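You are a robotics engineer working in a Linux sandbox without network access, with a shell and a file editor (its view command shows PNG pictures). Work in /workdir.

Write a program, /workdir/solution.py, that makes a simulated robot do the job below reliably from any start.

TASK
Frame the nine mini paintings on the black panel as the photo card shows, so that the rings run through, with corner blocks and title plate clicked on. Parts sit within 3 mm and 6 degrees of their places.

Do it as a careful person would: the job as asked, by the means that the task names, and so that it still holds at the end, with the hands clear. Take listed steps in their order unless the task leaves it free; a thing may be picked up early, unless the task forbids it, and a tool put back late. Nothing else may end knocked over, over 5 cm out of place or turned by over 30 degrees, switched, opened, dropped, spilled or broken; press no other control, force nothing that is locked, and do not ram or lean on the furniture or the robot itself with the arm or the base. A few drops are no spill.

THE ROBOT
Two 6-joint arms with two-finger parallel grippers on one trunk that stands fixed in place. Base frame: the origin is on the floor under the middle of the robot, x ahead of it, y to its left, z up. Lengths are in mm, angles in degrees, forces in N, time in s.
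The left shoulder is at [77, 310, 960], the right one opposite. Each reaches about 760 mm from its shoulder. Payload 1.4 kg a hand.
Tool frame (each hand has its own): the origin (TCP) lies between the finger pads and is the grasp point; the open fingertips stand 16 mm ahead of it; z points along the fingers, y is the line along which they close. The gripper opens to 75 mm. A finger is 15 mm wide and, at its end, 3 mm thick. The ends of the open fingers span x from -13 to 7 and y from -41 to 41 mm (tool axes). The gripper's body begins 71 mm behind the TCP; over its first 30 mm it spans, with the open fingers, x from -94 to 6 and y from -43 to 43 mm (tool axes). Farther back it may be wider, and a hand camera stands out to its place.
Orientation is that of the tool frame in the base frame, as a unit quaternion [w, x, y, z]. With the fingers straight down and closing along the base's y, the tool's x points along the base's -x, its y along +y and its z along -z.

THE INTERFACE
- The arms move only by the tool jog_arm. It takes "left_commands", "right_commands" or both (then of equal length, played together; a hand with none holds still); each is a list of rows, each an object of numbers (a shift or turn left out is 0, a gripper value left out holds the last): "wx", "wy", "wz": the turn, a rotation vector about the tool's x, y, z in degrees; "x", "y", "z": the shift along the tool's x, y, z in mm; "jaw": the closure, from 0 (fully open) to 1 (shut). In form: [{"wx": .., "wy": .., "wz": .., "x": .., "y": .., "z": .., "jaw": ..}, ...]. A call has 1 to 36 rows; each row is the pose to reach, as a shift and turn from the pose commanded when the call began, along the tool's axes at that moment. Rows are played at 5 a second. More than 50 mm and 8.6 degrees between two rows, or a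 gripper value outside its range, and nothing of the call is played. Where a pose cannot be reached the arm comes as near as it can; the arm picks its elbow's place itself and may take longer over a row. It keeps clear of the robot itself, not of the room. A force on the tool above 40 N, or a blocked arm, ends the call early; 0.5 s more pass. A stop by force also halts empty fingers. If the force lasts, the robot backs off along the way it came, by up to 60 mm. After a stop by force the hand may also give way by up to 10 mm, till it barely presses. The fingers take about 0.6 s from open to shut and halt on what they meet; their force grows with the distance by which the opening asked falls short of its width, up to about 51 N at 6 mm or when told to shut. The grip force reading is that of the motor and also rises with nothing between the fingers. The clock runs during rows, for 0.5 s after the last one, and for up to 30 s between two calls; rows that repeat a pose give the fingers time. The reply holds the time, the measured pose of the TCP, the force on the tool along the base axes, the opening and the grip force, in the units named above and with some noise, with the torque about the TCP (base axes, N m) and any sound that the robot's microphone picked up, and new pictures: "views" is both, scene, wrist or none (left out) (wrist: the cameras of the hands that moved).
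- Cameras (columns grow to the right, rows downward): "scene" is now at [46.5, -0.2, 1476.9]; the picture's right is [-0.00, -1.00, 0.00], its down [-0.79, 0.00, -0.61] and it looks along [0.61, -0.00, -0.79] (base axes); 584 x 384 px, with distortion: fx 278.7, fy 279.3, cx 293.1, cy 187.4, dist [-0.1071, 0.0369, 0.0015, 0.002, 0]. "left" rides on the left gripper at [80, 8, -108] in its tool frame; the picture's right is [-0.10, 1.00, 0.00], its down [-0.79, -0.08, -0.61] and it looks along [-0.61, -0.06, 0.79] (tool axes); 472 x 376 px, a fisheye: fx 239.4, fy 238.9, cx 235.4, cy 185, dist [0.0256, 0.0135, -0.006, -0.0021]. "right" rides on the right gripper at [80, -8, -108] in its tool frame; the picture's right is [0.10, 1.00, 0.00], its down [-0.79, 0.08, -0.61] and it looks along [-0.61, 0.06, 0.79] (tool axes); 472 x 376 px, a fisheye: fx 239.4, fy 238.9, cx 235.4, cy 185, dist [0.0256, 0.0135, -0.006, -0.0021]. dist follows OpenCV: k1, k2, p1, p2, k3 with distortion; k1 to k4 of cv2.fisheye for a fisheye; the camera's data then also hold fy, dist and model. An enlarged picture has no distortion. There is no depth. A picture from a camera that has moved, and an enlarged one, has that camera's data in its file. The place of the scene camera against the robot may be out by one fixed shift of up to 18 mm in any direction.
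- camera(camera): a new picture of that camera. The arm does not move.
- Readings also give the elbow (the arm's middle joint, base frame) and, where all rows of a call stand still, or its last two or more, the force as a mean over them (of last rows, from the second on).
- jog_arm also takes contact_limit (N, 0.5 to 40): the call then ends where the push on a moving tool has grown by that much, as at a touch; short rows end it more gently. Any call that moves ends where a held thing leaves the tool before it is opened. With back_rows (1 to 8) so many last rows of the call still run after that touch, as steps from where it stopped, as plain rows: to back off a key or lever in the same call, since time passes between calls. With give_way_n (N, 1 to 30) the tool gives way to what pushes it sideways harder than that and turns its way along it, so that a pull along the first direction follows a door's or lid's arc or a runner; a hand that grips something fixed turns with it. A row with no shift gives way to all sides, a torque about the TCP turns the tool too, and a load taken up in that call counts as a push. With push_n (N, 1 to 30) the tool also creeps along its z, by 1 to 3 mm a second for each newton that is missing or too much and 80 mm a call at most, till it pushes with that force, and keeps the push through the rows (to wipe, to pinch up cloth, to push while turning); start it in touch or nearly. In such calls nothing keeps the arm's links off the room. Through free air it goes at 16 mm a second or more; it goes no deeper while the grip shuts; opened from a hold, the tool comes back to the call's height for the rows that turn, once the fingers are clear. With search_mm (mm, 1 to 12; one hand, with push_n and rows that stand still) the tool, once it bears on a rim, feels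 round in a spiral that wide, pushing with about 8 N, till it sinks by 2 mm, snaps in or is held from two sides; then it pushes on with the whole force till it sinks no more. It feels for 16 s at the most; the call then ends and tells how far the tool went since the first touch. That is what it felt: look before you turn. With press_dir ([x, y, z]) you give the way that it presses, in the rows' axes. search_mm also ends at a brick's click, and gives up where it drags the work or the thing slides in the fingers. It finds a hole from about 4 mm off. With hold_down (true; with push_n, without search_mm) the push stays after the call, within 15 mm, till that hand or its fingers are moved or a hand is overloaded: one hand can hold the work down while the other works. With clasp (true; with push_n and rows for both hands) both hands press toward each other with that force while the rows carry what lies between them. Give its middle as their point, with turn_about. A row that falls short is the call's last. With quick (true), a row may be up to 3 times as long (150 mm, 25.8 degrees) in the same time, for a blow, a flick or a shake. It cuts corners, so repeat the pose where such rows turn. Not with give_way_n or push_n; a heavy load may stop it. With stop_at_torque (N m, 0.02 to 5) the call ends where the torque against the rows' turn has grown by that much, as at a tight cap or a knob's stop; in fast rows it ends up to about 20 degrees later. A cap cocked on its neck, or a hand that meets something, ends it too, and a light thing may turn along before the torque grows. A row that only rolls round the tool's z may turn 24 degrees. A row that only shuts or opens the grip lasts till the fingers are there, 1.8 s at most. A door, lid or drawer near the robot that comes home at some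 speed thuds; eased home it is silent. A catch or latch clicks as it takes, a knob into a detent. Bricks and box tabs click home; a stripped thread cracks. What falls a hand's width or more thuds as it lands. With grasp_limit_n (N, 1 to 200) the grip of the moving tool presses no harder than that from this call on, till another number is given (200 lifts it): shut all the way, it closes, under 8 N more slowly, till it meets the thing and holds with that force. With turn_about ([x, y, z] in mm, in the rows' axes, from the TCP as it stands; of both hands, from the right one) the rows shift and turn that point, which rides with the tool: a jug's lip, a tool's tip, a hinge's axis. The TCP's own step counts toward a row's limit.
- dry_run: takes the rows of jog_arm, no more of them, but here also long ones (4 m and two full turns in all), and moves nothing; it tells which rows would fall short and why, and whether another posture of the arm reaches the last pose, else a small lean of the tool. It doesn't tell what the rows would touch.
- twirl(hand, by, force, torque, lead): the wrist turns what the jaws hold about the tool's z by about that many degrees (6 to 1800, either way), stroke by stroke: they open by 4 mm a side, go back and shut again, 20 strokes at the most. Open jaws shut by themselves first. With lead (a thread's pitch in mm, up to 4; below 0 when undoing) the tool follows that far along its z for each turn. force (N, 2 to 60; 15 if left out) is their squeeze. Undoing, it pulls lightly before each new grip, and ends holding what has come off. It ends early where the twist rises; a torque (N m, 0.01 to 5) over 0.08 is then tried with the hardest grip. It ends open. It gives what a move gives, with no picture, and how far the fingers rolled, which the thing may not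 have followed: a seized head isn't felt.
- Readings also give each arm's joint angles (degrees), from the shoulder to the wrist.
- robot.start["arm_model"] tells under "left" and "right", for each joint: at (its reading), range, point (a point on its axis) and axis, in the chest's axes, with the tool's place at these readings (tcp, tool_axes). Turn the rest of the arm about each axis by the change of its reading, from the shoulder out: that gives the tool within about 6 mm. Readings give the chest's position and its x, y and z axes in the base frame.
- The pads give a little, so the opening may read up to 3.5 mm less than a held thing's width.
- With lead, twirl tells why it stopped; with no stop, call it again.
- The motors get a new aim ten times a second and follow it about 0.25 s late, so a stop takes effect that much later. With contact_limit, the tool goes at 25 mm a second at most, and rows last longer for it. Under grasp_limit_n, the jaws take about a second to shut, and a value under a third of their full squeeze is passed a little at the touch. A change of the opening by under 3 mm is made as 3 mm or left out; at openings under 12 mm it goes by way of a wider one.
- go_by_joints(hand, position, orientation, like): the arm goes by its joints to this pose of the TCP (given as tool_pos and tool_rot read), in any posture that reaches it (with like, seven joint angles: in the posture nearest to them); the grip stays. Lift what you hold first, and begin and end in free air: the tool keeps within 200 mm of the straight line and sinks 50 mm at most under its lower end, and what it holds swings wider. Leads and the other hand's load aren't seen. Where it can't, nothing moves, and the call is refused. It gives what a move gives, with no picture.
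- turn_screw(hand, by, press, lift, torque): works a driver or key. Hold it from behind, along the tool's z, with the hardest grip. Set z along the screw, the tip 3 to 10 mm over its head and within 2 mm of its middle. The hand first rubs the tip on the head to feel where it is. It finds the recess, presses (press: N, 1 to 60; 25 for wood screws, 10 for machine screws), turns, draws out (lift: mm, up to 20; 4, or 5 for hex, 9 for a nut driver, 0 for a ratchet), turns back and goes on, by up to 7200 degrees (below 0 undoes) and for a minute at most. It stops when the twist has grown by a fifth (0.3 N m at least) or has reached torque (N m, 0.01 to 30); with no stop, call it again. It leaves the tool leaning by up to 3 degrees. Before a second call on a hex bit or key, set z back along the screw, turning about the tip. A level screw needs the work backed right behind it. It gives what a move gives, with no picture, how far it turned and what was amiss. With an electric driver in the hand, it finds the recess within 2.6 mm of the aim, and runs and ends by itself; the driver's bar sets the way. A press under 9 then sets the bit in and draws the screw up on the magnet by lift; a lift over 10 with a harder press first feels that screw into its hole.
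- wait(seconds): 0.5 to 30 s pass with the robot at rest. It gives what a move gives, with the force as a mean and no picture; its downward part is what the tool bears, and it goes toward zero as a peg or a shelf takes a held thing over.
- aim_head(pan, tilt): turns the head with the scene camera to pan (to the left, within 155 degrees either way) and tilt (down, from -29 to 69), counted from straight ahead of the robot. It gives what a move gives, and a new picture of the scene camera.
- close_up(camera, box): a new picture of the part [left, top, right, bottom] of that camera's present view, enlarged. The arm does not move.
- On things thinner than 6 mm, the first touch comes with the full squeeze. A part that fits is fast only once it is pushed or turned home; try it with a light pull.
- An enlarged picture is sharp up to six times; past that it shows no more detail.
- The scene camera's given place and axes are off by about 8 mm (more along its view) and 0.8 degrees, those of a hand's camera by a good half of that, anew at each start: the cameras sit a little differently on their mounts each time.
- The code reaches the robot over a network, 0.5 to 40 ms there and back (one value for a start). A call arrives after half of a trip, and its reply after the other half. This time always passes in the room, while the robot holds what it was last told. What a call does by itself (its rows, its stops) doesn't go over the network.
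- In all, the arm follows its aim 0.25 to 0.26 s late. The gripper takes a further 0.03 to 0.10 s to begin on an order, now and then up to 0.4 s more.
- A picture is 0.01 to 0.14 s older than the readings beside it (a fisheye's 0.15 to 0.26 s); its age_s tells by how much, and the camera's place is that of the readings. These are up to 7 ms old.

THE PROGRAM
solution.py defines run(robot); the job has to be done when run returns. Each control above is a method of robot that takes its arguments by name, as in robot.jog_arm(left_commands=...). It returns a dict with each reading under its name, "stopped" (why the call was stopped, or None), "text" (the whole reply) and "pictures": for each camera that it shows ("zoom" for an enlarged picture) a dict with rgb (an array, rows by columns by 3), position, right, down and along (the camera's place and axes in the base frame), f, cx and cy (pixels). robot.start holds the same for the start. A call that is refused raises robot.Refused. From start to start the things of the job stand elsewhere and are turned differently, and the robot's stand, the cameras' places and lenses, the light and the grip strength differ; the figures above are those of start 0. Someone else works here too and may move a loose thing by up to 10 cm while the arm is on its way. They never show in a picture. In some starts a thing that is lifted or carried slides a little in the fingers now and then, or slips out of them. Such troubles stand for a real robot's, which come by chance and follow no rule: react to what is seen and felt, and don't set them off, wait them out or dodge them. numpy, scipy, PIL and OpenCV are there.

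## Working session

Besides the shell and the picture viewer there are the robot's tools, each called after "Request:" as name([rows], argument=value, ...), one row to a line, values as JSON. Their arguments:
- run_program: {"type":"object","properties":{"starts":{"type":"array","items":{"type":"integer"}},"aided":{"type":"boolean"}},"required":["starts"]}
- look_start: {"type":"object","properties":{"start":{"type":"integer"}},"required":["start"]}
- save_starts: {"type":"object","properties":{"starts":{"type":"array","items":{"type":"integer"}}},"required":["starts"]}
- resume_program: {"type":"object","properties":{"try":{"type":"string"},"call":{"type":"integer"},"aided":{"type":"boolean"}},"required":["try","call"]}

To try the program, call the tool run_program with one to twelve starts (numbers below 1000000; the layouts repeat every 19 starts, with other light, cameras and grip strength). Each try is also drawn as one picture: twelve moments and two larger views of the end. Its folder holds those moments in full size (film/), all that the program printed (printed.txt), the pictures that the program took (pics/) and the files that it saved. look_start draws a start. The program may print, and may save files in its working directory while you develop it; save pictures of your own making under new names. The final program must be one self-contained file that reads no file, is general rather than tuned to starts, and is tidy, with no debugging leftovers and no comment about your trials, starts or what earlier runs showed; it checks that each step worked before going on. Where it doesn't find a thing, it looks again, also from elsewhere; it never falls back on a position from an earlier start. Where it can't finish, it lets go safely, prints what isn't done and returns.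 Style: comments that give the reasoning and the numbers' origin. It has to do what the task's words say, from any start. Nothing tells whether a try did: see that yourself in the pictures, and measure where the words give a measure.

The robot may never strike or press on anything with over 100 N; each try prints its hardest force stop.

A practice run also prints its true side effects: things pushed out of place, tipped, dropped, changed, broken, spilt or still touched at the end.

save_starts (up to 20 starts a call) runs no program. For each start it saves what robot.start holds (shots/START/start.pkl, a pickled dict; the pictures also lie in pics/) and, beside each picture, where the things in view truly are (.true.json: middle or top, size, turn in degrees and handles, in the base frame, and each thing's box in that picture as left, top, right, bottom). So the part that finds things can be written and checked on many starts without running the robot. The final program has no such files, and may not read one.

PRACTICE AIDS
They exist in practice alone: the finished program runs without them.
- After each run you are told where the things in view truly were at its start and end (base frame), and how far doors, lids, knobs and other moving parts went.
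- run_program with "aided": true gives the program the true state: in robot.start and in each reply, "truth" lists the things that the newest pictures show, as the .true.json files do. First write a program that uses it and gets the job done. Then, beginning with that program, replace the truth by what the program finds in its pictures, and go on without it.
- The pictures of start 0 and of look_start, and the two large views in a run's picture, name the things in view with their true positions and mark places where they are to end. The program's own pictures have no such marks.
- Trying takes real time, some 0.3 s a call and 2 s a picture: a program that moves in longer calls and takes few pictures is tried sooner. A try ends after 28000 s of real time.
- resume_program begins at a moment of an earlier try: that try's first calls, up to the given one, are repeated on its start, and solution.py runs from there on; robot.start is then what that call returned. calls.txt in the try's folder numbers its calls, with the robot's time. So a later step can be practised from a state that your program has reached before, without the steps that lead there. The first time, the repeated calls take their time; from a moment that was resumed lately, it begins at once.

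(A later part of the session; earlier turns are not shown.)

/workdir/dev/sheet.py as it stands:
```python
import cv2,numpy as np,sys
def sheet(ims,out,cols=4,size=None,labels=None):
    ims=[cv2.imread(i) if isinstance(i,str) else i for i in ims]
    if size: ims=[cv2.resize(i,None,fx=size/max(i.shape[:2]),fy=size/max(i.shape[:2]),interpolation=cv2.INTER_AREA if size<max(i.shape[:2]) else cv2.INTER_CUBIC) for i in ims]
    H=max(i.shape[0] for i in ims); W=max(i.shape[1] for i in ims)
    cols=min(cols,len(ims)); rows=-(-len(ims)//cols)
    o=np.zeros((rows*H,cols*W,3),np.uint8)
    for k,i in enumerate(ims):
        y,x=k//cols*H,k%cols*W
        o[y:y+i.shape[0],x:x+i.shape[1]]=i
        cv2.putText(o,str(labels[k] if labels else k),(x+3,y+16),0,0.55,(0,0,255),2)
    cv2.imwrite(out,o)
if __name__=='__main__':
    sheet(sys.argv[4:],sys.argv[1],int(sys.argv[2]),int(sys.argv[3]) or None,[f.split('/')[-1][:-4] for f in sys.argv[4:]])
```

```bash
cd /workdir && cat src/60_hands.py
```

```text
# ----------------------------------------------------------------------------
# The work of one hand. It looks before and after each step.
# ----------------------------------------------------------------------------

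CRUISE = 64.0   # over the table: 17 mm above the tallest thing, and no hard fall for a part that slips
# The shut fingers with their tips at the origin, in all the ways in which they can press on it.
PRESSES = np.array([turn(z=yaw) @ turn(y=180 - lean) @ turn(x=tilt) @ shift(1, 0, -FINGER_TIP)
                    for yaw in range(0, 360, 15) for lean in range(-25, 26, 5) for tilt in (-12, 0, 12)])


class Trouble(Exception):
    """A step has not worked. The table is looked over and the work is planned anew."""


def upright(position, yaw=0.0):
    """The tool with its fingers down and its camera facing along `yaw`."""
    return shift(*position) @ turn(z=yaw) @ turn(y=180)


def fit_load(view, shape, hold, others, loyalty):
    """A held part's fit. The fingers hold its sides; along them it may have slid or swung.

    The farther it is to have gone, the better it has to fit, and by `loyalty` at the least.
    """
    pivot = np.array([0, 0, FINGER_TIP - 6])
    moves = np.array(list(itertools.product(np.arange(-9, 9.1, 0.75), [0], np.arange(-6, 6.1, 0.75))))

    def doubt(move, swing):
        return 0.004 * ((move ** 2).sum(axis=-1) + (swing / 1.5) ** 2)

    def merit(fit):
        motion = fit.pose @ inverse(hold)
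        return fit.support - doubt(transform(motion, pivot) - pivot, rotation_vector(motion)[1])

    kept = refine(shape, hold, view, [0.003] * 6, others, (3,), pivot)
    fits = [refine(shape, hold, view, [1.5, 0.4, 1.5, 0.3, 1.5, 0.3], others, (6, 3, 3), pivot)]
    for swing in range(-8, 9, 4) if kept.support < 0.8 or not loyalty else ():
        frame = turn_about((0, swing, 0), pivot) @ hold
        scores = moved_scores(view, shape, frame, moves, others, 2) - doubt(moves, swing)
        for _ in range(1 if swing else 3):
            move = moves[scores.argmax()]
            scores[np.linalg.norm(moves - move, axis=1) < 2] = -1
            fits.append(refine(shape, shift(*move) @ frame, view, [2.5, 0.4, 2.5, 0.3, 2.5, 0.3], others,
                               (5, 3, 3), pivot, hold))
    best = max(fits, key=merit)
    return best if merit(best) > kept.support + loyalty else kept


class Hand:
    # How far a thing may be from where it was last seen: three shifts, three turns.
    PANEL_DOUBT = np.array([0.7, 0.7, 0.05, 0.02, 0.02, 0.2])
    PART_DOUBT = np.array([3.0, 3.0, 0.5, 0.3, 0.3, 3.0])
    LEANING_DOUBT = np.array([3.0, 3.0, 2.5, 4.0, 4.0, 3.0])
    MOST_PRESSES = 4

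    def __init__(self, robot, name):
        self.arm, self.side = Arm(robot, name), 1 if name == 'left' else -1
        self.bench, self.parked, self.ready = None, False, False

    # Getting about.

    def travel(self, tool, opening=None):
        arm, self.parked = self.arm, False
        points = arm.points(max(arm.opening, opening or 0))
        arm.settle()
        rows = arm.route(tool, points, self.bench.level + CRUISE if self.bench else 0)
        if self.bench:
            card, frame = self.bench.stand
            for retreat in (60, 120, 200):
                swept = transform(inverse(frame) @ shift(*arm.errors[10:13]) @ np.array(rows), points)
                gaps = card.distance(swept.reshape(-1, 3), 60.0).reshape(len(rows), -1).min(axis=1)
                if gaps.min() > min(25, gaps[0] - 3, gaps[-1] - 3):
                    break
                rows = arm.route(tool, points, self.bench.level + CRUISE, retreat)
        if not arm.jog(rows, opening) or apart(arm.tool(), tool)[0] > 45:  # sag and friction account for 15
            arm.failures.append(tool)
            raise Trouble(arm.reply['stopped'] or 'the arm does not get there')

    def move(self, tool, **options):
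        self.check(self.arm.move(tool, **options))

    def check(self, went_through):
        if not went_through:
            raise Trouble(self.arm.reply['stopped'])

    def park(self):
        """Beside the trunk, where the hand hides nothing from the head and is out of the other's way."""
        if not self.parked:
            self.travel(upright(self.arm.base + (70, 260 * self.side, 0), 75 * self.side))
            self.parked = True

    def above(self, tool, gap, opening=None):
        """The pose raised till the hand and its load are `gap` above all that is near them."""
        points = np.vstack([self.arm.points(opening), self.arm.points(0)])
        lack = gap - self.bench.terrain().gap(transform(tool, points), round(gap * 0.8))
        return shift(z=max(lack, 0)) @ tool

    def lower(self, tool, limit=8):
        """Goes down gently. Tells by how much it falls short. Friction can feign a touch, so it tries again."""
        for _ in range(3):
            before = self.arm.tool()
            arrived = self.arm.move(tool, step=5, contact_limit=limit)
            short = self.arm.tool()[2, 3] - tool[2, 3]
            if arrived or short < 2 or apart(before, self.arm.tool())[0] < 1:
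                break
        return short

    # Looking.

    def locate(self, view, shape, guesses, others):
        """Where a thing is, of which `guesses` hold likely poses and their doubts; None if it is not there.

        What differs from the expected is shared out between the thing's pose and the
        arm's errors, so that the hand is then right against the thing.
        """
        tool = self.arm.tool()
        tcp, lever, best = tool[:3, 3], np.eye(6), (0.0,)
        for wide in (False, True):
            for frame, doubt in guesses:
                lever[:3, 3:] = np.radians(np.cross(np.eye(3), tcp - frame[:3, 3])).T
                own = lever @ np.diag(doubt ** 2) @ lever.T
                spread = np.sqrt(self.arm.spread() ** 2 + np.diag(own))
                starts = [frame]
                if wide:
                    distance = length(frame[:3, 3] - view.camera[:3, 3])
                    angle = min(math.degrees(3 * spread[:3].max() / distance) + spread[3:5].max(), 12)
                    starts = slide_guesses(shape, frame, view, others, angle,
                                           rolls=np.array([-1.3, 0, 1.3]) * spread[5],
                                           scales=1 + np.array([-1.5, 0, 1.5]) * spread[2] / distance)
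                for start in starts:
                    fit = refine(shape, start, view, 3 * spread, others, pivot=tcp, prior=frame)
                    seen = frame @ inverse(fit.pose) @ tool
                    # A fit is the less likely the farther it strays, and the freer it was to do so.
                    score = fit.support - 0.004 * ((twist_between(tool, seen) / spread) ** 2).sum() - 0.01 * doubt[3]
                    best = max(best, (score, frame, seen, fit.covariance, own), key=lambda item: item[0])
            if best[0] > 0.68:
                break
        if best[0] < 0.42:
            return None
        _, frame, seen, covariance, own = best
        twist = -own @ self.arm.learn(seen, covariance + own)
        return shift(*twist[:3]) @ turn_about(twist[3:], tcp) @ frame

    def picture_of(self, points, border=12):
        return self.arm.close_up(transform(inverse(self.arm.tool()), points), border)

    def find_part(self, part):
        """Finds a loose part. Tells whether it is the way round that the plan took it to be."""
        bench = self.bench
        view = self.arm.view(self.picture_of(transform(part.pose, part.shape.corners), 30))
        ground, guesses = bench.terrain(part), []
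        for frame in [ground.rest(part.kind, part.pose, margin) for margin in (0, -3, 3)]:
            if all(max(apart(frame, other)) > 0.5 for other, _ in guesses):
                flat = min(abs(frame[2, 2] - lying[2, 2]) for lying in part.kind.lyings + part.kind.tumbles) < 1e-4
                guesses.append((frame, self.PART_DOUBT if flat else self.LEANING_DOUBT))
        if np.ptp(ground.at(transform(part.pose, part.kind.skin), 3)) > 0.5:
            guesses.append((part.pose, self.LEANING_DOUBT))
        found = self.locate(view, part.shape, guesses, bench.things(part))
        if found is None:
            bench.misses.append((part.kind, part.middle()))
            part.unseen = False
            raise Trouble(f'the {part} is not where it was')
        part.pose = found
        return bench.identify(view, part)

    def find_panel(self, picture, *left_out):
        bench = self.bench
        others = [(part.shape, part.pose) for part in bench.loose() + list(left_out)] + bench.fixtures()[1:]
        found = self.locate(self.arm.view(picture, load=True), bench.assembly(*left_out),
                            [(bench.panel, self.PANEL_DOUBT)], others)
        if found is None:
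            raise Trouble('the panel is not where it was')
        bench.move_panel(found)
        self.arm.trusted[:-6] = self.arm.errors[:-6]

    def find_load(self, picture, known=True):
        """How the part sits in the fingers.

        Once that is known, only a clearly better fit changes it: the edges of the
        things behind the part would otherwise draw it away bit by bit.
        """
        arm, part = self.arm, self.arm.load
        others = [(shape, inverse(arm.tool()) @ frame) for shape, frame in self.bench.things()]
        fit = fit_load(View(picture, arm.mount, arm.screens()), part.shape, arm.hold, others, 0.08 * known)
        if fit.support < 0.3:
            raise Trouble(f'the {part} is not seen in the fingers')
        arm.hold = fit.pose

    def get_bearings(self):
        """Finds the camera's place on the hand, and the arm's errors from two views of the panel."""
        arm, middle = self.arm, self.bench.panel[:3, 3]
        fits = []
        for yaw in (20, 45, 0):  # facing outward, the black fingers are seen against something light
            place = (370, arm.base[1] + 30 * self.side, self.bench.level + 160)
            self.travel(upright(place, yaw * self.side), FULL_OPENING)
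            fits.append(arm.find_fingers())
            if fits[-1].support > 0.8:
                break
        arm.mount = inverse(max(fits, key=lambda fit: fit.support).pose) @ arm.mount
        for bearing, height in ((55, 135), (5, 100)):
            yaw = heading(middle - arm.base) - self.side * (bearing - 35)
            place = middle + rotation((0, 0, yaw)) @ (-150, 0, height)
            place -= unit((place - arm.base) * (1, 1, 0)) * max(0, length((place - arm.base)[:2]) - 440)
            self.travel(upright(place, heading(middle - place)))
            self.find_panel(self.picture_of(transform(self.bench.panel, PANEL.solids[0].corners), 25))
        self.ready = True

    def survey(self, target):
        """The table round a target from 380 mm away, in the upper half of the picture, where the fingers are not."""
        arm, bench = self.arm, self.bench
        tools = np.array([shift(*target) @ turn(z=heading(target - arm.base) + yaw) @ turn(y=180 - lean)
                          @ shift(40, 0, -275) for yaw in (-30, 0, 30) for lean in range(0, 41, 10)])
        self.travel(tools[strain(arm, tools).argmin()], FULL_OPENING)
        picture = stitched([arm.close_up(transform(arm.mount, rectangle(80, 80, 100, (x, -45))), 0) for x in (-38, 38)])
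        known = [solid.moved(shift(*-target) @ frame, solid.weight) for shape, frame in bench.things()
                 if shape is not bench.stand[0] for solid in shape.solids]
        self.locate(arm.view(picture), Shape(*known), [(shift(*target), self.PANEL_DOUBT)], ())
        return Survey(arm.view(picture), bench.bare_places())

    # Taking and letting go.

    def approach(self, place, opening, look):
        """Brings the fingers down to the pose that place() gives, unless a look on the way says no."""
        self.travel(self.above(place(), 18, opening), opening)
        if not look():
            return False
        for _ in range(4):
            self.move(self.above(place(), 5, opening), step=12)
            if not look():
                return False
            miss = twist_between(self.arm.tool(), place())
            if length(miss[:2]) < 2 and length(miss[3:]) < 2:
                break
        if length(miss[:2]) > 5 or length(miss[3:]) > 6:
            raise Trouble('the hand does not get to its place')
        for _ in range(3):  # the joints' friction leaves the hand up to 4 mm too high or too low
            short = self.lower(place())
            if abs(short) < 1.5:
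                break
        if short > 3.5:
            self.arm.move(shift(z=25) @ self.arm.tool(), step=8)
            raise Trouble('the fingers came down on something')
        return True

    def shut(self, width, squeeze):
        """The pads give, so the opening may read up to 3.5 mm under the width."""
        self.arm.grip(0, 3, grasp_limit_n=squeeze)
        if not -4 < self.arm.opening - width < 2.5:
            self.release()
            raise Trouble('the fingers did not close on the part')

    def look_for_holes(self, part, tool):
        """A part on its side shows which side its holes are on only to a camera that faces it."""
        tools = np.array([shift(z=45) @ turn_about((0, 0, yaw), tool[:3, 3]) @ tool
                          for yaw in (-90, -70, -50, 50, 70, 90)])
        self.travel(self.above(tools[(strain(self.arm, tools) + (0, 1, 3, 3, 1, 0)).argmin()], 30, 60), 60)
        return self.find_part(part)

    def pick(self, part, grasp):
        """Takes a part up. Tells whether it did: one that is not the way round it seemed needs a new plan."""
        arm, ground = self.arm, self.bench.terrain(part)
        spare = next((spare for spare in (24, 18, 13, 9)
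                      if clear_of(ground, part.pose @ grasp.frame, grasp.width + spare, 3)), 7)
        opening = min(grasp.width + spare, FULL_OPENING)

        def place():
            tool = part.pose @ grasp.frame
            return shift(z=np.clip(1 - ground.gap(transform(tool, hand_points(round(opening))[0])), 0, 3)) @ tool

        between_faces = part.kind is not CORNER and abs(grasp.frame[2, 1]) > 0.9
        if between_faces and not self.look_for_holes(part, place()):
            return False
        if not self.approach(place, opening, lambda: self.find_part(part)):
            return False
        self.shut(grasp.width, part.kind.squeeze)
        # The closing fingers square the part to themselves and centre it.
        hold = inverse(arm.tool()) @ part.pose
        hold = turn_about(turn_onto(hold[:3, :3] @ grasp.frame[:3, 1], Y_AXIS), Z_AXIS * FINGER_TIP) @ hold
        arm.load, arm.hold = part, shift(y=-transform(hold, grasp.frame[:3, 3])[1]) @ hold
        part.grip, part.looks = (arm, grasp), 0
        if self.bench.on_panel(part):
            self.try_pull(part)
        self.move(self.above(arm.tool(), 18), step=12)
        self.find_load(arm.close_up(transform(arm.hold, part.shape.corners), 20), known=False)
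        return True

    def try_pull(self, part):
        """Tries a gripped part with a light pull. If it is fast, the panel rises with it and is set down again."""
        arm, bench, start = self.arm, self.bench, self.arm.tool()
        self.move(shift(z=15) @ start, step=5)
        view = arm.view(self.picture_of_seat(part.kind, part.pose, arm.tool() @ arm.hold), load=True)
        stayed, risen = (refine(bench.assembly(), frame, view, [2, 2, 2, 1.5, 1.5, 1], pivot=part.middle()).support
                         for frame in (bench.panel, arm.tool() @ inverse(start) @ bench.panel))
        # At rest, a part and the joints' friction read as under 2 N; the panel adds up to 5 N.
        if arm.force[2] < -3.3 or risen > max(stayed, 0.45):
            self.lower(start)
            self.release()
            bench.fasten(part)
            raise Trouble(f'the {part} is fast on the panel after all')

    def check_load(self):
        """Strikes a part that has slipped out of the fingers off the list, to be looked for anew."""
        part = self.arm.load
        if part and self.arm.grip(None) is not None and self.arm.opening < part.grip[1].width - 6:
            self.bench.parts.remove(part)
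            self.arm.load = None

    def release(self, away=Z_AXIS):
        """Opens by 3.5 mm a side, which is clear of the neighbours, and draws the fingers off."""
        arm = self.arm
        if arm.load:
            arm.load.pose, arm.load.grip, arm.load = arm.tool() @ arm.hold, None, None
        arm.grip(min(arm.opening + 7, FULL_OPENING), 3)
        arm.move(shift(*22 * away) @ arm.tool(), step=8)

    def set_down(self, goal, rest):
        arm, part = self.arm, self.arm.load
        self.travel(self.above(goal @ inverse(arm.hold), 12))
        with contextlib.suppress(Trouble):  # the touch tells enough where the picture does not
            self.find_load(arm.close_up(transform(arm.hold, part.shape.corners), 20))
        if self.lower(shift(z=-3) @ goal @ inverse(arm.hold)) > 9:
            raise Trouble(f'something lies where the {part} was to go')
        self.release(-arm.tool()[:3, 2] if apart(goal, rest)[1] > 1 else Z_AXIS)
        part.pose = rest

    # Seating.

    def picture_of_seat(self, kind, seat, frame):
        """A picture of a part at `frame`, with 35 mm of the panel round its seat."""
        around = rectangle(kind.size[0] + 70, kind.size[1] + 70, 0)
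        return self.picture_of(np.vstack([transform(seat, around), transform(frame, kind.shape.corners)]))

    def look_at_seat(self, goal):
        """Where the held part's holes are against its seat, from one picture of both."""
        arm, kind = self.arm, self.arm.load.kind
        picture = self.picture_of_seat(kind, self.bench.panel @ goal, arm.tool() @ arm.hold)
        self.find_load(picture)
        self.find_panel(picture)
        return transform(inverse(self.bench.panel @ goal) @ arm.tool() @ arm.hold, ENTRIES[kind])

    def aim(self, goal, offset):
        """The tool pose that puts the held part at this offset from its seat."""
        return self.bench.panel @ goal @ shift(*offset) @ inverse(self.arm.hold)

    def line_up(self, goal, offset):
        """Brings the held part 3 mm over its pegs, whose chamfers take up about 1.5 mm of error."""
        kind = self.arm.load.kind
        for _ in range(5):
            self.move(self.aim(goal, offset + (kind.entry + 3) * Z_AXIS), step=12)
            miss = self.look_at_seat(goal) - ENTRIES[kind] - offset
            error = np.linalg.norm(miss[:, :2], axis=1).max()
            if error < 1.1 and np.ptp(miss[:, 2]) < 1.5:
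                break
        if error > 3.5:
            raise Trouble(f'the {self.arm.load} cannot be brought over its seat')

    def next_offset(self, goal, misses):
        """Where to try next, after the part has stood on its pegs at these offsets.

        There its height is known. If it was seen at another, it is likely to be off along
        the line of sight, which is also the way in which one picture is least sure.
        """
        eye = (inverse(self.bench.panel @ goal) @ self.arm.tool() @ self.arm.mount)[:3, 3]
        likely = eye / length(eye) * np.clip(np.mean(misses, axis=0)[2] - self.arm.load.kind.entry, -3, 3)
        steps = np.array(list(itertools.product(np.arange(-5, 5.1, 0.5), np.arange(-5, 5.1, 0.5), [0])))
        tried = np.linalg.norm((likely + steps[:, None] - misses)[..., :2], axis=2).min(axis=1) < 1.8
        costs = np.linalg.norm(steps, axis=1) + 0.7 * np.abs(steps @ unit(np.cross(Z_AXIS, eye))) + 100 * tried
        return likely + steps[costs.argmin()]

    def seat(self, seat, goal):
        arm, part, kind = self.arm, self.arm.load, self.arm.load.kind
        # A corner block has only half a millimetre between the rails' ends: it comes in from outside.
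        outward = 4 * np.sign(goal[:3, 3]) @ goal[:3, :3] * (kind is CORNER)
        snaps, offset, misses, drop = arm.snaps, np.zeros(3), [], -1.0
        self.travel(self.above(self.aim(goal, outward), 18))
        self.look_at_seat(goal)
        if kind is CORNER:
            self.move(self.aim(goal, outward + (kind.entry + 5) * Z_AXIS), step=8)
            self.look_at_seat(goal)
            # The fingertips come down on the rails first, and the block falls the rest of the way.
            drop = max(0.0, -self.bench.terrain().gap(transform(self.aim(goal, offset), hand_points(34)[0])))
            if drop > kind.entry - 4:
                raise Trouble(f'the {part} is held too deep to get onto its peg')
        while True:
            self.line_up(goal, offset)
            self.lower(self.aim(goal, offset + drop * Z_AXIS))
            holes = self.look_at_seat(goal) - ENTRIES[kind]
            # A gentle descent ends about 2 mm short. The limit is halfway from there to the pegs' tops.
            if arm.snaps > snaps or holes[:, 2].max() - offset[2] < (drop + 2.5 + kind.entry) / 2:
                break
            misses.append(holes.mean(axis=0))
            offset = self.next_offset(goal, misses)
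            self.move(shift(z=12) @ arm.tool(), step=4)
            if len(misses) == 5:
                raise Trouble(f'the {part} does not go onto its seat')
        self.release()
        part.seat, part.pose, part.clicked = seat, self.bench.panel @ goal, arm.snaps > snaps
        self.confirm(part)

    def confirm(self, part):
        """Makes sure of a seated part under the hand. One that does not sit right counts as loose again."""
        part.looks += 1
        if not part.clicked and self.sits(part) and part.kind.clicks:
            self.press(part)
            # What gives no click stands on the tips of its pegs, which hardly shows from above.
            if not part.clicked and part.presses < self.MOST_PRESSES:
                print(f'No click from the {part}: it is seated anew.')
                part.seat, part.pose = None, shift(z=part.kind.entry) @ part.pose
                self.arm.note_failure()
        part.home = part.seat is not None

    def sits(self, part):
        """Whether a part is down on its seat, and the right way round."""
        bench, kind = self.bench, part.kind
        picture = self.picture_of_seat(kind, part.pose, part.pose)
        self.find_panel(picture, part)
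        seat, view = part.pose, self.arm.view(picture)
        fits = [refine(kind.shape, shift(z=height) @ seat, view, [1.5, 1.5, 5, 2, 2, 2], bench.things(part),
                       (5, 3, 3), prior=seat) for height in (0, kind.entry / 2, kind.entry)]
        fit = max(fits, key=lambda fit: fit.support + 0.05 * (fit is fits[0]))
        if fit.support < 0.35:
            bench.parts.remove(part)
            raise Trouble(f'the {part} is not on its seat')
        holes = transform(inverse(seat) @ fit.pose, ENTRIES[kind]) - ENTRIES[kind]
        # A press would tip over a part that is not on its pegs, so before one the fit has to be good.
        doubtful = kind.clicks and fit.support < 0.48
        # The limit is halfway up the pegs, from the 1 mm that a click takes.
        if doubtful or holes[:, 2].max() > (1 + kind.entry) / 2 or np.abs(holes[:, :2]).max() > 3:
            part.seat, part.pose = None, fit.pose
        elif not bench.identify(view, part):
            part.seat = None
        return part.seat is not None

    def press(self, part):
        """Presses a part home with the shut fingertips till it clicks.

        The wrist gives way by some 5 degrees for each N m, so the tips are set as
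        nearly under it as the arm's reach allows.
        """
        arm, snaps = self.arm, self.arm.snaps

        def tools(height):
            return shift(*transform(part.pose, 2 * part.kind.middle) + height * Z_AXIS) @ PRESSES

        posture, tips = Posture(arm.base, tools(0)), tools(0)[:, :3] @ (0, 0, FINGER_TIP, 1)
        levers = (np.linalg.norm((tips - posture.wrist)[:, :2], axis=1)
                  + np.abs(np.linalg.norm((tips - arm.base)[:, :2], axis=1) - SHOULDER_OFFSET - posture.radius))
        costs = strain(arm, tools(0)) + levers / 30 + angles_to(tools(0), arm.tool()) / 120
        best = (costs + 100 * ~clear_of(self.bench.terrain(), tools(5), 0, 3)).argmin()
        self.travel(tools(16)[best], 0)
        self.find_panel(self.picture_of_seat(part.kind, part.pose, part.pose))
        self.move(tools(7)[best], step=5)
        arm.push_down(30 if part.presses else 28, 10)  # push fits are said to take up to about 25 N
        arm.move(shift(z=28) @ arm.tool(), step=7)
        part.clicked, part.presses = arm.snaps > snaps, part.presses + 1

    # Moving things along the table.

    def nudge(self, part, grasp, rest, stroke, press):
        arm = self.arm
        if self.approach(lambda: part.pose @ grasp.frame, 0, lambda: self.find_part(part)):
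            arm.failures.append(arm.tool())  # if the part has to be nudged from here again, this way has failed
            start = shift(z=-press) @ arm.command
            went = arm.jog(arm.line(arm.command, start, 5) + arm.line(start, shift(*stroke) @ start, 6))
            arm.jog(arm.line(arm.command, shift(z=30) @ arm.reading, 8))
            part.pose = rest
            self.check(went)

    def slide_panel(self, station, frame, grasp):
        """Draws the panel along by the pad at `frame`."""
        arm, bench = self.arm, self.bench

        def look():
            self.find_panel(self.picture_of(transform(bench.panel @ frame, rectangle(150, 150, 0))))
            return True

        self.approach(lambda: bench.panel @ frame @ grasp.frame, grasp.width + 12, look)
        self.shut(grasp.width, 40)
        hold = inverse(arm.tool()) @ bench.panel
        end = arm.as_read(station @ inverse(hold))
        try:
            # The panel takes about 9 N, under which the soft wrist trails by 45 mm and 10
            # degrees. So the command is moved on by what is missing, and up or down so as not to press.
            for target in arm.line(arm.reading, end, 15) + [end] * 4:
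                missing = twist_between(arm.reading, target)
                missing[2] = np.clip(arm.force[2] / 4, -3, 3)
                if length(missing[:2]) > 3:
                    self.check(arm.jog(arm.line(arm.command, nudged(arm.command, missing), 6)))
                if apart(arm.command, arm.reading)[0] > 90:
                    raise Trouble('the panel does not slide')
        finally:
            arm.jog(arm.line(arm.command, arm.reading, 10))
            moved = arm.tool() @ hold
            bench.move_panel(shift(*moved[:2, 3], bench.panel[2, 3]) @ turn(z=heading(moved[:3, 0])))
            self.release()
```

```bash
cd /workdir && sed -n 95,275p src/45_bench.py
```

```text
            PAINTING: np.maximum(paint, self.glare),
            PLATE: ramp(yellow - red, 0.28, 0.52) * ramp(red, -0.1, 0) * (1 - dark),
            CORNER: dark * ramp(red, 0.08, 0.18) * ramp(yellow - red, 0.2, 0.1),
            RAIL: ramp(red + yellow, 0.1, 1.1) * ramp(yellow - red, -0.05, 0.1) * (1 - paint)}

    def share(self, kind, frame):
        """The mean evidence within the outline of a part's topmost solid."""
        covered = self.view.outline(Shape(kind.shape.solids[-1]), frame)
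        return float(self.evidence[kind][covered].mean()) if covered.any() else 0.0

    def search(self, shape, frames, reach, count):
        """The best unlike poses that these give when slid over the level by up to `reach` (x, y) to meet edges."""
        found, grid = [], np.array(list(itertools.product(*(np.arange(-r, r + 1, 2.0) for r in reach), [0])))
        for frame in frames:
            moves = grid @ rotation((0, 0, heading(frame[:3, 0]))).T
            scores = moved_scores(self.view, shape, frame, moves)
            for _ in range(3):
                found.append((scores.max(), shift(*moves[scores.argmax()]) @ frame))
                scores[np.linalg.norm(moves - moves[scores.argmax()], axis=1) < 5] = 0
        chosen = []
        for _, frame in sorted(found, key=lambda item: -item[0]):
            if len(chosen) < count and all(max(np.divide(apart(frame, other), (4, 8))) > 1 for other in chosen):
                chosen.append(frame)
        return chosen


def levelled(frame):
    return pose(rotation(turn_onto(frame[:3, 2], Z_AXIS)) @ frame[:3, :3], frame[:3, 3])


def find_panel(survey, shape, level, doubt):
    """The panel's fit, when its face is within `doubt` of that level."""
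    eye, fits = survey.view.camera[:3, 3], []
    tilt = 2.0 if doubt else 0.2
    for middle, yaw in pad_patterns(survey.view, level + BOSS_TOP, 6):
        places = [middle + (middle - eye) * rise / (middle[2] - eye[2]) for rise in np.arange(-doubt, doubt + 1, 15)]
        frames = [shift(*place - BOSS_TOP * Z_AXIS) @ turn(z=yaw + extra)
                  for place in places for extra in range(0, 360, 90)]
        fits += [refine(shape, frame, survey.view, [20, 20, 1 + doubt, tilt, tilt, 5])
                 for frame in survey.search(shape, frames, (12, 12), 3)]
        if max((fit.support for fit in fits), default=0) > 0.7:
            break
    return max(fits, key=lambda fit: fit.support, default=Fit(None))


def find_edge(survey, level, panel):
    """The table's near edge, as a frame whose x points onto the table."""
    best = (-1, None)
    for yaw in np.arange(-12, 12.1, 0.5):
        frame = shift(*panel[:2, 3], level) @ turn(z=yaw)
        x, y = np.meshgrid(np.arange(-120, -480, -1.0), np.arange(-400, 401, 10.0), indexing='ij')
        points = transform(frame, np.dstack([x, y, 0 * x]))
        light = np.log(sample(survey.view.image, survey.view.project(points))[..., 2] + 10)
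        # In blue the grey top is much lighter than its wooden rim and the floor.
        drop = np.percentile(light[:-3] - light[3:], 30, axis=1)
        if drop.max() > best[0]:
            best = (drop.max(), frame @ shift(x[np.argmax(drop > 0.7 * drop.max()), 0]))
    return best[1]


def find_sides(survey, edge):
    """How far the grey top reaches each way along its edge. Of its nearer 500 mm, a board covers 300."""
    sides = []
    for side in (-1, 1):
        x, y = np.meshgrid(np.arange(20, 520, 10.0), side * np.arange(400, 1100, 10.0))
        pixels = survey.view.project(transform(edge, np.dstack([x, y, 0 * x])))
        share = (sample(np.float32(survey.bare), pixels)[..., 0] * survey.view.inside(pixels)).mean(axis=1)
        beyond = [share[row:row + 6].max() < 0.3 for row in range(len(share) - 1)]
        sides.append(y[(beyond + [True]).index(True), 0])
    return sides


class Terrain:
    """A map, in cells of 1 mm, of how high the things stand. Each solid counts as flat-topped."""

    CORNER, SIZE = np.array([60, -900]), (960, 1800)

    def __init__(self, things, level):
        self.maps = {0: np.full(self.SIZE, level, np.float32)}
        hulls = [transform(frame, solid.hull()) for shape, frame in things for solid in shape.solids]
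        for hull in sorted(hulls, key=lambda points: points[:, 2].max()):
            outline = cv2.convexHull(np.int32(np.round((hull[:, :2] - self.CORNER)[:, ::-1] * 8)))
            cv2.fillConvexPoly(self.maps[0], outline, float(hull[:, 2].max()), shift=3)

    def at(self, points, margin=0):
        """The greatest height within `margin` of each point; below zero, the least."""
        if margin not in self.maps:
            size = 2 * abs(margin) + 1
            kernel = cv2.getStructuringElement(cv2.MORPH_ELLIPSE if size < 12 else cv2.MORPH_RECT, (size, size))
            self.maps[margin] = (cv2.dilate if margin > 0 else cv2.erode)(self.maps[0], kernel)
        cells = np.clip(np.round(points[..., :2] - self.CORNER).astype(int), 0, np.array(self.SIZE) - 1)
        return self.maps[margin][cells[..., 0], cells[..., 1]]

    def gap(self, points, margin=0):
        """How far the lowest of the points is above the things."""
        return (points[..., 2] - self.at(points, margin)).min(axis=-1)

    def rest(self, kind, frame, margin=0):
        """The pose in which a part comes to lie here: its middle as low as can be."""
        for _ in range(3):
            points, middle = transform(frame, kind.skin), transform(frame, kind.middle)
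            heights = self.at(points, margin)
            if np.ptp(heights) < 0.5:
                break
            arms = np.column_stack([np.ones(len(points)), points[:, :2] - middle[:2]])
            rise, along_x, along_y = linprog([1, 0, 0], -arms, points[:, 2] - heights,
                                             bounds=[(None, None), *[(-0.2, 0.2)] * 2]).x
            frame = shift(z=rise) @ turn_about(np.degrees([along_y, -along_x, 0]), middle) @ frame
        return shift(z=-self.gap(transform(frame, kind.skin), margin)) @ frame


class Bench:
    """The table, the things that stay on it, and the parts."""

    # Scores of fits: most parts are over the first, and chance edges under the second.
    SURE, LIKELY, POSSIBLE = 0.7, 0.62, 0.45
    OVERHANG = 25   # of the panel over the table's edge: no more than its rim, which is 17 to the pegs

    def __init__(self, survey, panel, card):
        self.panel, self.card = panel, card
        self.level = panel[2, 3] - PANEL_THICKNESS
        self.edge = find_edge(survey, self.level, panel)
        self.sides = find_sides(survey, self.edge)
        self.stand = card.obstacle(self.level)
        self.boards, self.parts = [], []
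        self.misses = []    # kinds and places for which a hand has looked in vain
        self.hints = []     # kinds and places of faint fits, and from where they were seen
        self.origin = None  # where the panel lay before it was drawn in
        self.handle = None  # the pad that stays bare, to push it back by
        self.find_boards(survey)
        sides = np.vstack([transform(frame, shape.corners) for shape, frame in self.fixtures()])[:, 1]
        self.span = [sides.min(), sides.max()]

    def find_boards(self, survey):
        fits = []
        wood = survey.wood * self.on_table(survey) * ~survey.view.outline(PANEL, self.panel)
        for middle, yaw in self.best_patches(4, survey.view, wood, self.level + BOARD_THICKNESS, (260, 300)):
            frames = [shift(*middle[:2], self.level) @ turn(z=yaw + extra) for extra in (-3, 0, 3)]
            fits += [refine(BOARD, frame, survey.view, [10, 10, 1, 0.1, 0.1, 5])
                     for frame in survey.search(BOARD, frames, (24, 24), 1)]
        self.boards = [shift(*fit.pose[:2, 3], self.level) @ turn(z=heading(fit.pose[:3, 0]))
                       for fit in sorted(fits, key=lambda fit: -fit.support)[:2] if fit.support > 0.45]

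    def on_table(self, survey):
        """The pixels in which a part may show: not the floor, and not the card."""
        view = survey.view
        pixels = np.dstack(np.meshgrid(np.arange(view.width), np.arange(view.height)))
        return (self.from_edge(view.on_level(pixels, self.level)) > -2) & ~view.outline(*self.stand)

    def best_patches(self, count, *arguments):
        """The first patches that are not beside the table."""
        return itertools.islice((patch for patch in patches(*arguments) if self.between_sides(patch[0])), count)

    def between_sides(self, points):
        along = (points - self.edge[:3, 3]) @ self.edge[:3, 1]
        return (along > self.sides[0] + 10) & (along < self.sides[1] - 10)

    def fixtures(self):
        return [(PANEL, self.panel), self.stand] + [(BOARD, frame) for frame in self.boards]

    def things(self, *left_out):
        return self.fixtures() + [(part.shape, part.pose) for part in self.lying() if part not in left_out]

    def terrain(self, *left_out):
        return Terrain(self.things(*left_out), self.level)

    def from_edge(self, points):
        return (points - self.edge[:3, 3]) @ self.edge[:3, 0]

    def within(self, points, margin):
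        """Which points are sure to be on the table: its sides lie beyond all that has been seen on it."""
        return (self.from_edge(points) > margin) & (points[..., 1] > self.span[0]) & (points[..., 1] < self.span[1])

    def bare_places(self):
        places = table_grid(self.level, 8).reshape(-1, 3)
        return places[(self.terrain().at(places, 15) < self.level + 1) & self.between_sides(places)
                      & (self.from_edge(places) > 15) & (self.from_edge(places) < 550)]

    def on_panel(self, part):
        return PANEL.solids[0].distance(transform(inverse(self.panel), part.middle()[None]) * (1, 1, 0))[0] < 1
```

```bash
cd /workdir && cat src/30_arm.py
```

```text
# ----------------------------------------------------------------------------
# One arm: its kinematics, where it truly is, and its moves.
# ----------------------------------------------------------------------------

# Link lengths, from robot.start['arm_model'].
SHOULDER_OFFSET, UPPER_ARM, FOREARM, ELBOW_ZERO = 20.0, 264.0, 252.2, 13.8
WRIST_LINK, WRIST_TO_TCP = 74.0, np.array([44.6, 0.0, 166.0])


class Posture:
    """The joint angles that give a tool pose (or many), and how far they are from their limits."""

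    def __init__(self, base, tool):
        self.base, self.tool = base, tool
        self.wrist = tool[..., :3, 3] - tool[..., :3, :3] @ WRIST_TO_TCP
        x, y, z = np.moveaxis(self.wrist - base, -1, 0)
        azimuth = np.arctan2(y, x)
        cos, sin = np.cos(azimuth)[..., None], np.sin(azimuth)[..., None]
        # The tool's three axes: their parts outward in the arm's plane, beside it and upward.
        out = cos * tool[..., 0, :3] + sin * tool[..., 1, :3]
        side, up = cos * tool[..., 1, :3] - sin * tool[..., 0, :3], tool[..., 2, :3]
        pitch = np.arctan2(out[..., 2], up[..., 2]) % (2 * np.pi)
        hinge = np.cos(pitch)[..., None] * out - np.sin(pitch)[..., None] * up
        self.radius = np.hypot(x, y) - SHOULDER_OFFSET - WRIST_LINK * np.sin(pitch)
        self.height = z - WRIST_LINK * np.cos(pitch)
        self.stretch = stretch = np.hypot(self.radius, self.height)
        bend = np.arccos(np.clip((stretch ** 2 - UPPER_ARM ** 2 - FOREARM ** 2) / (2 * UPPER_ARM * FOREARM), -1, 1))
        self.lift = (np.arctan2(self.radius, self.height)
                     - np.arctan2(FOREARM * np.sin(bend), UPPER_ARM + FOREARM * np.cos(bend)))
        self.azimuth, self.pitch, self.yaw, self.roll = np.degrees(
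            [azimuth, pitch, np.arcsin(np.clip(side[..., 2], -1, 1)), np.arctan2(-hinge[..., 1], hinge[..., 0])])
        flex = self.pitch - np.degrees(self.lift + bend) - ELBOW_ZERO
        # By dry runs, the trunk is met when the camera or the carriage come back to x = 175,
        # or when the arm swings across it by 70 degrees.
        rear = np.minimum(tool[..., 0, :] @ (90, 0, -122, 1), tool[..., 0, :] @ (-90, 0, -85, 1) - 10)
        # The elbow meets it where it leans back and 60 mm inward.
        inward = UPPER_ARM * np.maximum(-np.sin(self.lift), 0) * np.sin(azimuth) * np.sign(base[1])
        # One number for the room left: degrees at a joint, or 2 mm of reach.
        self.room = np.min([(UPPER_ARM + FOREARM - stretch) / 2, (self.radius - 110) / 2, (rear - 170) / 2,
                            (60 - inward) / 2, 88 - abs(flex), 88 - abs(self.yaw), 118 - abs(self.roll),
                            86 - abs(self.azimuth - math.copysign(14, base[1]))], axis=0)

    def knuckle(self):
        """Where the forearm ends."""
        return self.base + rotation((0, 0, self.azimuth)) @ (SHOULDER_OFFSET + self.radius, 0, self.height)

    def error_map(self):
        """How the tool's true pose (shift, turn) depends on the arm's error terms.

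        The terms are: six joint zeros; sag of the shoulder, elbow and two wrist
        joints in proportion to their levers; the base's place; a local rest.
        """
        out, side, _ = rotation((0, 0, self.azimuth)).T
        pitch = math.radians(self.pitch)
        shoulder = self.base + SHOULDER_OFFSET * out
        elbow = shoulder + UPPER_ARM * (math.sin(self.lift) * out + math.cos(self.lift) * Z_AXIS)
        axes = np.array([Z_AXIS, side, side, side, math.cos(pitch) * out - math.sin(pitch) * Z_AXIS, self.tool[:3, 2]])
        pivots = np.array([self.base, shoulder, elbow, self.knuckle(), self.wrist, self.wrist])
        joints = np.vstack([np.radians(np.cross(axes, self.tool[:3, 3] - pivots)).T, axes.T])
        levers = [self.radius / 400 - 1, (pivots[3] - elbow) @ out / 250 - 1,
                  math.sin(pitch), math.sin(math.radians(self.yaw))]
        return np.hstack([joints, joints[:, 1:5] * levers, np.eye(6)[:, :3], np.eye(6)])


def tool_between(base, first, last, share):
    """A tool pose on the way between two postures, with each wrist joint turning evenly."""
    def mix(a, b):
        return a + share * (b - a)
    knuckle = mix(first.knuckle(), last.knuckle())
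    link = rotation((0, 0, heading(knuckle - base)))
    # The straight way is bent outward where it would pass close by the shoulder. Within 210 mm
    # of it the elbow leans back, so a swing is made farther out than that.
    least = min(first.radius, last.radius, 260)
    least += np.clip(210 - least, 0, 4 * abs(first.azimuth - last.azimuth) * min(share, 1 - share))
    knuckle += link[:, 0] * max(0, least + SHOULDER_OFFSET - (knuckle - base) @ link[:, 0])
    link = link @ rotation((0, mix(first.pitch, last.pitch), 0))
    axes = link @ rotation((-mix(first.yaw, last.yaw), 0, 0)) @ rotation((0, 0, mix(first.roll, last.roll)))
    position = knuckle + WRIST_LINK * link[:, 2] + axes @ WRIST_TO_TCP
    position[2] = max(position[2], mix(first.tool[2, 3], last.tool[2, 3]))
    return pose(axes, position)


def nudged(frame, twist):
    return pose(rotation(twist[3:]) @ frame[:3, :3], frame[:3, 3] + twist[:3])


def twist_between(start, end):
    return np.r_[end[:3, 3] - start[:3, 3], rotation_vector(end[:3, :3] @ start[:3, :3].T)]


class Arm:
    """Poses given to an arm are true ones; it allows for its own errors."""

    # Spread of the error terms: the readings are said to be some mm and 2 to 6 degrees off.
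    LOCAL_SPREAD = np.array([1.5, 1.5, 1.5, 0.4, 0.4, 0.4])
    ERROR_SPREAD = np.r_[1, 1, 1, 2.5, 2.5, 2.5, 0.6, 0.6, 1, 1, 12, 12, 8, LOCAL_SPREAD]

    def __init__(self, robot, name):
        self.robot, self.name = robot, name
        start = robot.start
        points = start['arm_model'][name]['point']
        self.base = np.array([points[0][0], points[0][1], points[1][2]]) + start['chest position']
        self.errors = np.zeros(len(self.ERROR_SPREAD))
        self.doubt = np.diag(self.ERROR_SPREAD ** 2)
        self.trusted = self.errors.copy()   # the errors as they were last seen against the panel
        self.failures = []      # tool poses at which a step went wrong
        self.snaps = 0          # clicks heard so far
        self.take(start)
        self.command = self.reading.copy()
        picture = start['pictures'][name]
        self.mount = inverse(self.reading) @ given_pose(picture)
        self.lens = View(picture, np.eye(4))
        self.load = self.hold = None  # the part in the fingers, and its pose in the tool frame

    def take(self, reply):
        w, x, y, z = reply[self.name + '_tool_rot']
        self.reading = pose(Rotation.from_quat([x, y, z, w]).as_matrix(), reply[self.name + '_tool_pos'])
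        self.opening = reply[self.name + '_grip_width']
        self.force = np.array(reply[self.name + '_wrist_force'])
        self.reply = reply
        self.listen(reply)

    def listen(self, reply):
        self.snaps += any(word in str(reply.get('heard')) for word in ('snap', 'click'))

    # Where the tool truly is.

    def error_at(self, reading):
        return Posture(self.base, reading).error_map() @ self.errors

    def tool(self):
        return nudged(self.reading, self.error_at(self.reading))

    def as_read(self, tool):
        reading = tool
        for _ in range(3):
            reading = nudged(tool, -self.error_at(reading))
        return reading

    def spread(self):
        slopes = Posture(self.base, self.reading).error_map()
        return np.sqrt(np.diag(slopes @ self.doubt @ slopes.T))

    def learn(self, tool, covariance):
        """Kalman update of the error terms with a seen tool pose. Gives the weighted surprise."""
        slopes = Posture(self.base, self.reading).error_map()
        weights = np.linalg.inv(slopes @ self.doubt @ slopes.T + covariance)
        surprise = weights @ (twist_between(self.reading, tool) - slopes @ self.errors)
        self.errors += self.doubt @ slopes.T @ surprise
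        self.doubt -= self.doubt @ slopes.T @ weights @ slopes @ self.doubt
        return surprise

    def forget(self, distance, angle):
        """Play in the joints makes the local rest fade with every move."""
        keep = np.ones(len(self.errors))
        keep[-6:] = 0.9 * math.exp(-distance / 120 - angle / 40)
        self.errors *= keep
        self.doubt *= np.outer(keep, keep)
        self.doubt[-6:, -6:] += np.diag((1 - keep[-6:] ** 2) * self.LOCAL_SPREAD ** 2)

    def note_failure(self):
        """Other ways are preferred from now on, and the next look searches 4 mm and 0.8 degrees wider.

        What was learnt from loose parts is dropped, as they may not lie as they seemed to.
        """
        self.failures.append(self.tool())
        self.errors = self.trusted.copy()
        self.doubt += np.diag((self.ERROR_SPREAD / 3) ** 2)

    def points(self, opening=None):
        """Points on the hand and on what it holds."""
        points = gripper_points(self.opening if opening is None else opening)
        return np.vstack([points, transform(self.hold, self.load.kind.skin)]) if self.load else points

    # Moves.

    def jog(self, commands, opening=None, **options):
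        """Plays commanded poses, one a row. Tells whether they ran to their end."""
        before = self.reading
        # A row may step 50 mm and 8.6 degrees at the most, and a call has 36 rows.
        commands = [blend(a, b, (k + 1) / count) for a, b in zip([self.command] + commands, commands)
                    for count in [1 + int(max(np.divide(apart(a, b), (48, 8.3))))] for k in range(count)]
        for first in range(0, len(commands), 36):
            rows = []
            for command in commands[first:first + 36]:
                step = inverse(self.command) @ command
                rows.append(dict(zip(('x', 'y', 'z', 'wx', 'wy', 'wz'),
                                     map(float, [*step[:3, 3], *rotation_vector(step)]))))
                if opening is not None:
                    rows[-1]['jaw'] = float(np.clip(1 - opening / FULL_OPENING, 0, 1))
            self.take(self.robot.jog_arm(**{self.name + '_commands': rows}, **options))
            self.command = command
            if self.reply['stopped'] or 'push_n' in options:
                self.command = self.reading.copy()
                break
        self.forget(*apart(before, self.reading))
        return not (commands and self.reply['stopped'])

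    @staticmethod
    def paced(way, step):
        """Poses along way(share) in rows of `step` mm or 7.5 degrees, easing in and out."""
        shares = np.linspace(0, 1, 21)
        poses = [way(share) for share in shares]
        rows = np.cumsum([0] + [max(d / step, a / 7.5, 1e-6) for d, a in map(apart, poses, poses[1:])])
        count = math.ceil(rows[-1] + (rows[-1] > 1.5))
        marks = np.clip((np.arange(1, count + 1) - 0.5) / (count - 1), 0, 1) if count > 2 \
            else np.arange(1, count + 1) / count
        return [way(np.interp(mark * rows[-1], rows, shares)) for mark in marks]

    def line(self, start, end, step):
        return [] if max(apart(start, end)) < 0.02 else self.paced(lambda share: blend(start, end, share), step)

    def in_reach(self, command):
        posture = Posture(self.base, command)
        excess = max(0.0, posture.stretch - UPPER_ARM - FOREARM + 3)
        return shift(*rotation((0, 0, posture.azimuth))[:, 0] * -excess) @ command

    def route(self, tool, points, level, retreat=0.0):
        """Commands that take the tool up till its points are above the level, across, and down.

        With `retreat` the crossing is made that much nearer to the shoulder.
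        """
        start, end = self.command, self.as_read(tool)
        level -= min(self.error_at(start)[2], self.error_at(end)[2])

        def raised(command):
            return self.in_reach(shift(z=max(0.0, level - transform(command, points)[:, 2].min())) @ command)

        def drawn_in(command):
            posture = Posture(self.base, command)
            back = np.clip(posture.radius - 300, 0, retreat)
            return shift(*rotation((0, 0, posture.azimuth))[:, 0] * -back) @ command

        first, last = (Posture(self.base, drawn_in(raised(command))) for command in (start, end))
        rows = self.line(start, raised(start), 25) + self.line(raised(start), first.tool, 35)
        rows += self.paced(lambda share: raised(tool_between(self.base, first, last, share)), 30 if self.load else 42)
        return rows + self.line(last.tool, raised(end), 35) + self.line(raised(end), end, 20)

    def settle(self):
        """Allows for the gap between where the tool was sent and where it is.

        Friction stops it about 0.6 mm off at random, and making up for all of that
        would overshoot. A gap four times as wide is no chance.
        """
        self.command = blend(self.command, self.reading, 1 if apart(self.command, self.reading)[0] > 2.5 else 0.4)

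    def move(self, tool, step=25, opening=None, **options):
        self.settle()
        return self.jog(self.line(self.command, self.as_read(tool), step), opening, **options)

    def push_down(self, force, rows):
        return self.grip(None, rows, push_n=force, press_dir=[float(-value) for value in self.command[2, :3]])

    def grip(self, opening, rows=1, **options):
        return self.jog([self.command] * rows, opening, **options)

    # Its camera.

    def screens(self, load=False, margin=1.5):
        back = inverse(self.mount)
        result = [(gripper_shape(self.opening), back, margin)]
        if load and self.load:
            result.append((self.load.shape, back @ self.hold, margin))
        return result

    def find_fingers(self):
        """The fingers' fit in the camera's picture, by which it tells where it sits: some way off its given place."""
        picture = self.close_up(np.array(list(itertools.product([0], (-42, 42), (-30, 20)))))
        fingers, view = Shape(*finger_solids(self.opening)), View(picture, self.mount)
        guesses = [guess for scale in np.arange(0.84, 1.17, 0.04)
                   for guess in slide_guesses(fingers, np.eye(4), view, (), 5, 1, scales=[scale])]
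        return max((refine(fingers, guess, view, [5, 5, 5, 0.4, 0.4, 0.4], pivot=self.mount[:3, 3], prior=np.eye(4))
                    for guess in guesses), key=lambda fit: fit.support)

    def close_up(self, points, border=12):
        """An enlarged picture that holds these points of the tool frame, as far as the camera sees them."""
        # A picture is a quarter of a second old, and the soft arm needs as long again to come to rest.
        self.take(self.robot.wait(seconds=0.5))
        pixels = self.lens.project(transform(inverse(self.mount), points))
        box = box_around(pixels, border, self.lens, least=80)
        reply = self.robot.close_up(camera=self.name, box=box)
        self.listen(reply)
        return reply['pictures']['zoom']

    def view(self, picture, load=False):
        return View(picture, self.tool() @ self.mount, self.screens(load))


def box_around(pixels, border, view, least):
    size = np.array([view.width, view.height])
    low, high = np.clip(pixels.min(axis=0) - border, 0, size), np.clip(pixels.max(axis=0) + border, 0, size)
    half = np.maximum(high - low, least) / 2
    middle = np.clip((low + high) / 2, half, size - half)
    return [int(value) for value in (*(middle - half), *(middle + half))]
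```

```bash
cd /workdir && wc -l runs/041_start112/calls.txt && sed -n 1,5p runs/041_start112/calls.txt | cut -c1-300; python3 dev/sheet.py view/s112.jpg 3 560 runs/041_start112/film/0[4-9]*.png runs/041_start112/film/1*.png 2>&1 | tail -2; ls view | head -50
```

```text
1080 runs/041_start112/calls.txt
1 3.0 s jog_arm
2 5.7 s jog_arm
3 6.9 s aim_head
4 6.9 s close_up
5 7.0 s close_up
a.jpg
a.png
all0.png
all1.png
all2.png
all3.png
b.jpg
b.png
fin.jpg
n.jpg
o0.png
o1.png
o2.png
s0.png
s004.png
s005.png
s006.png
s112.jpg
sv0.png
sv1.png
sv10.png
sv11.png
sv12.png
sv13.png
sv14.png
sv15.png
sv16.png
sv17.png
sv18.png
sv2.png
sv3.png
sv4.png
sv5.png
sv6.png
sv7.png
sv8.png
sv9.png
```

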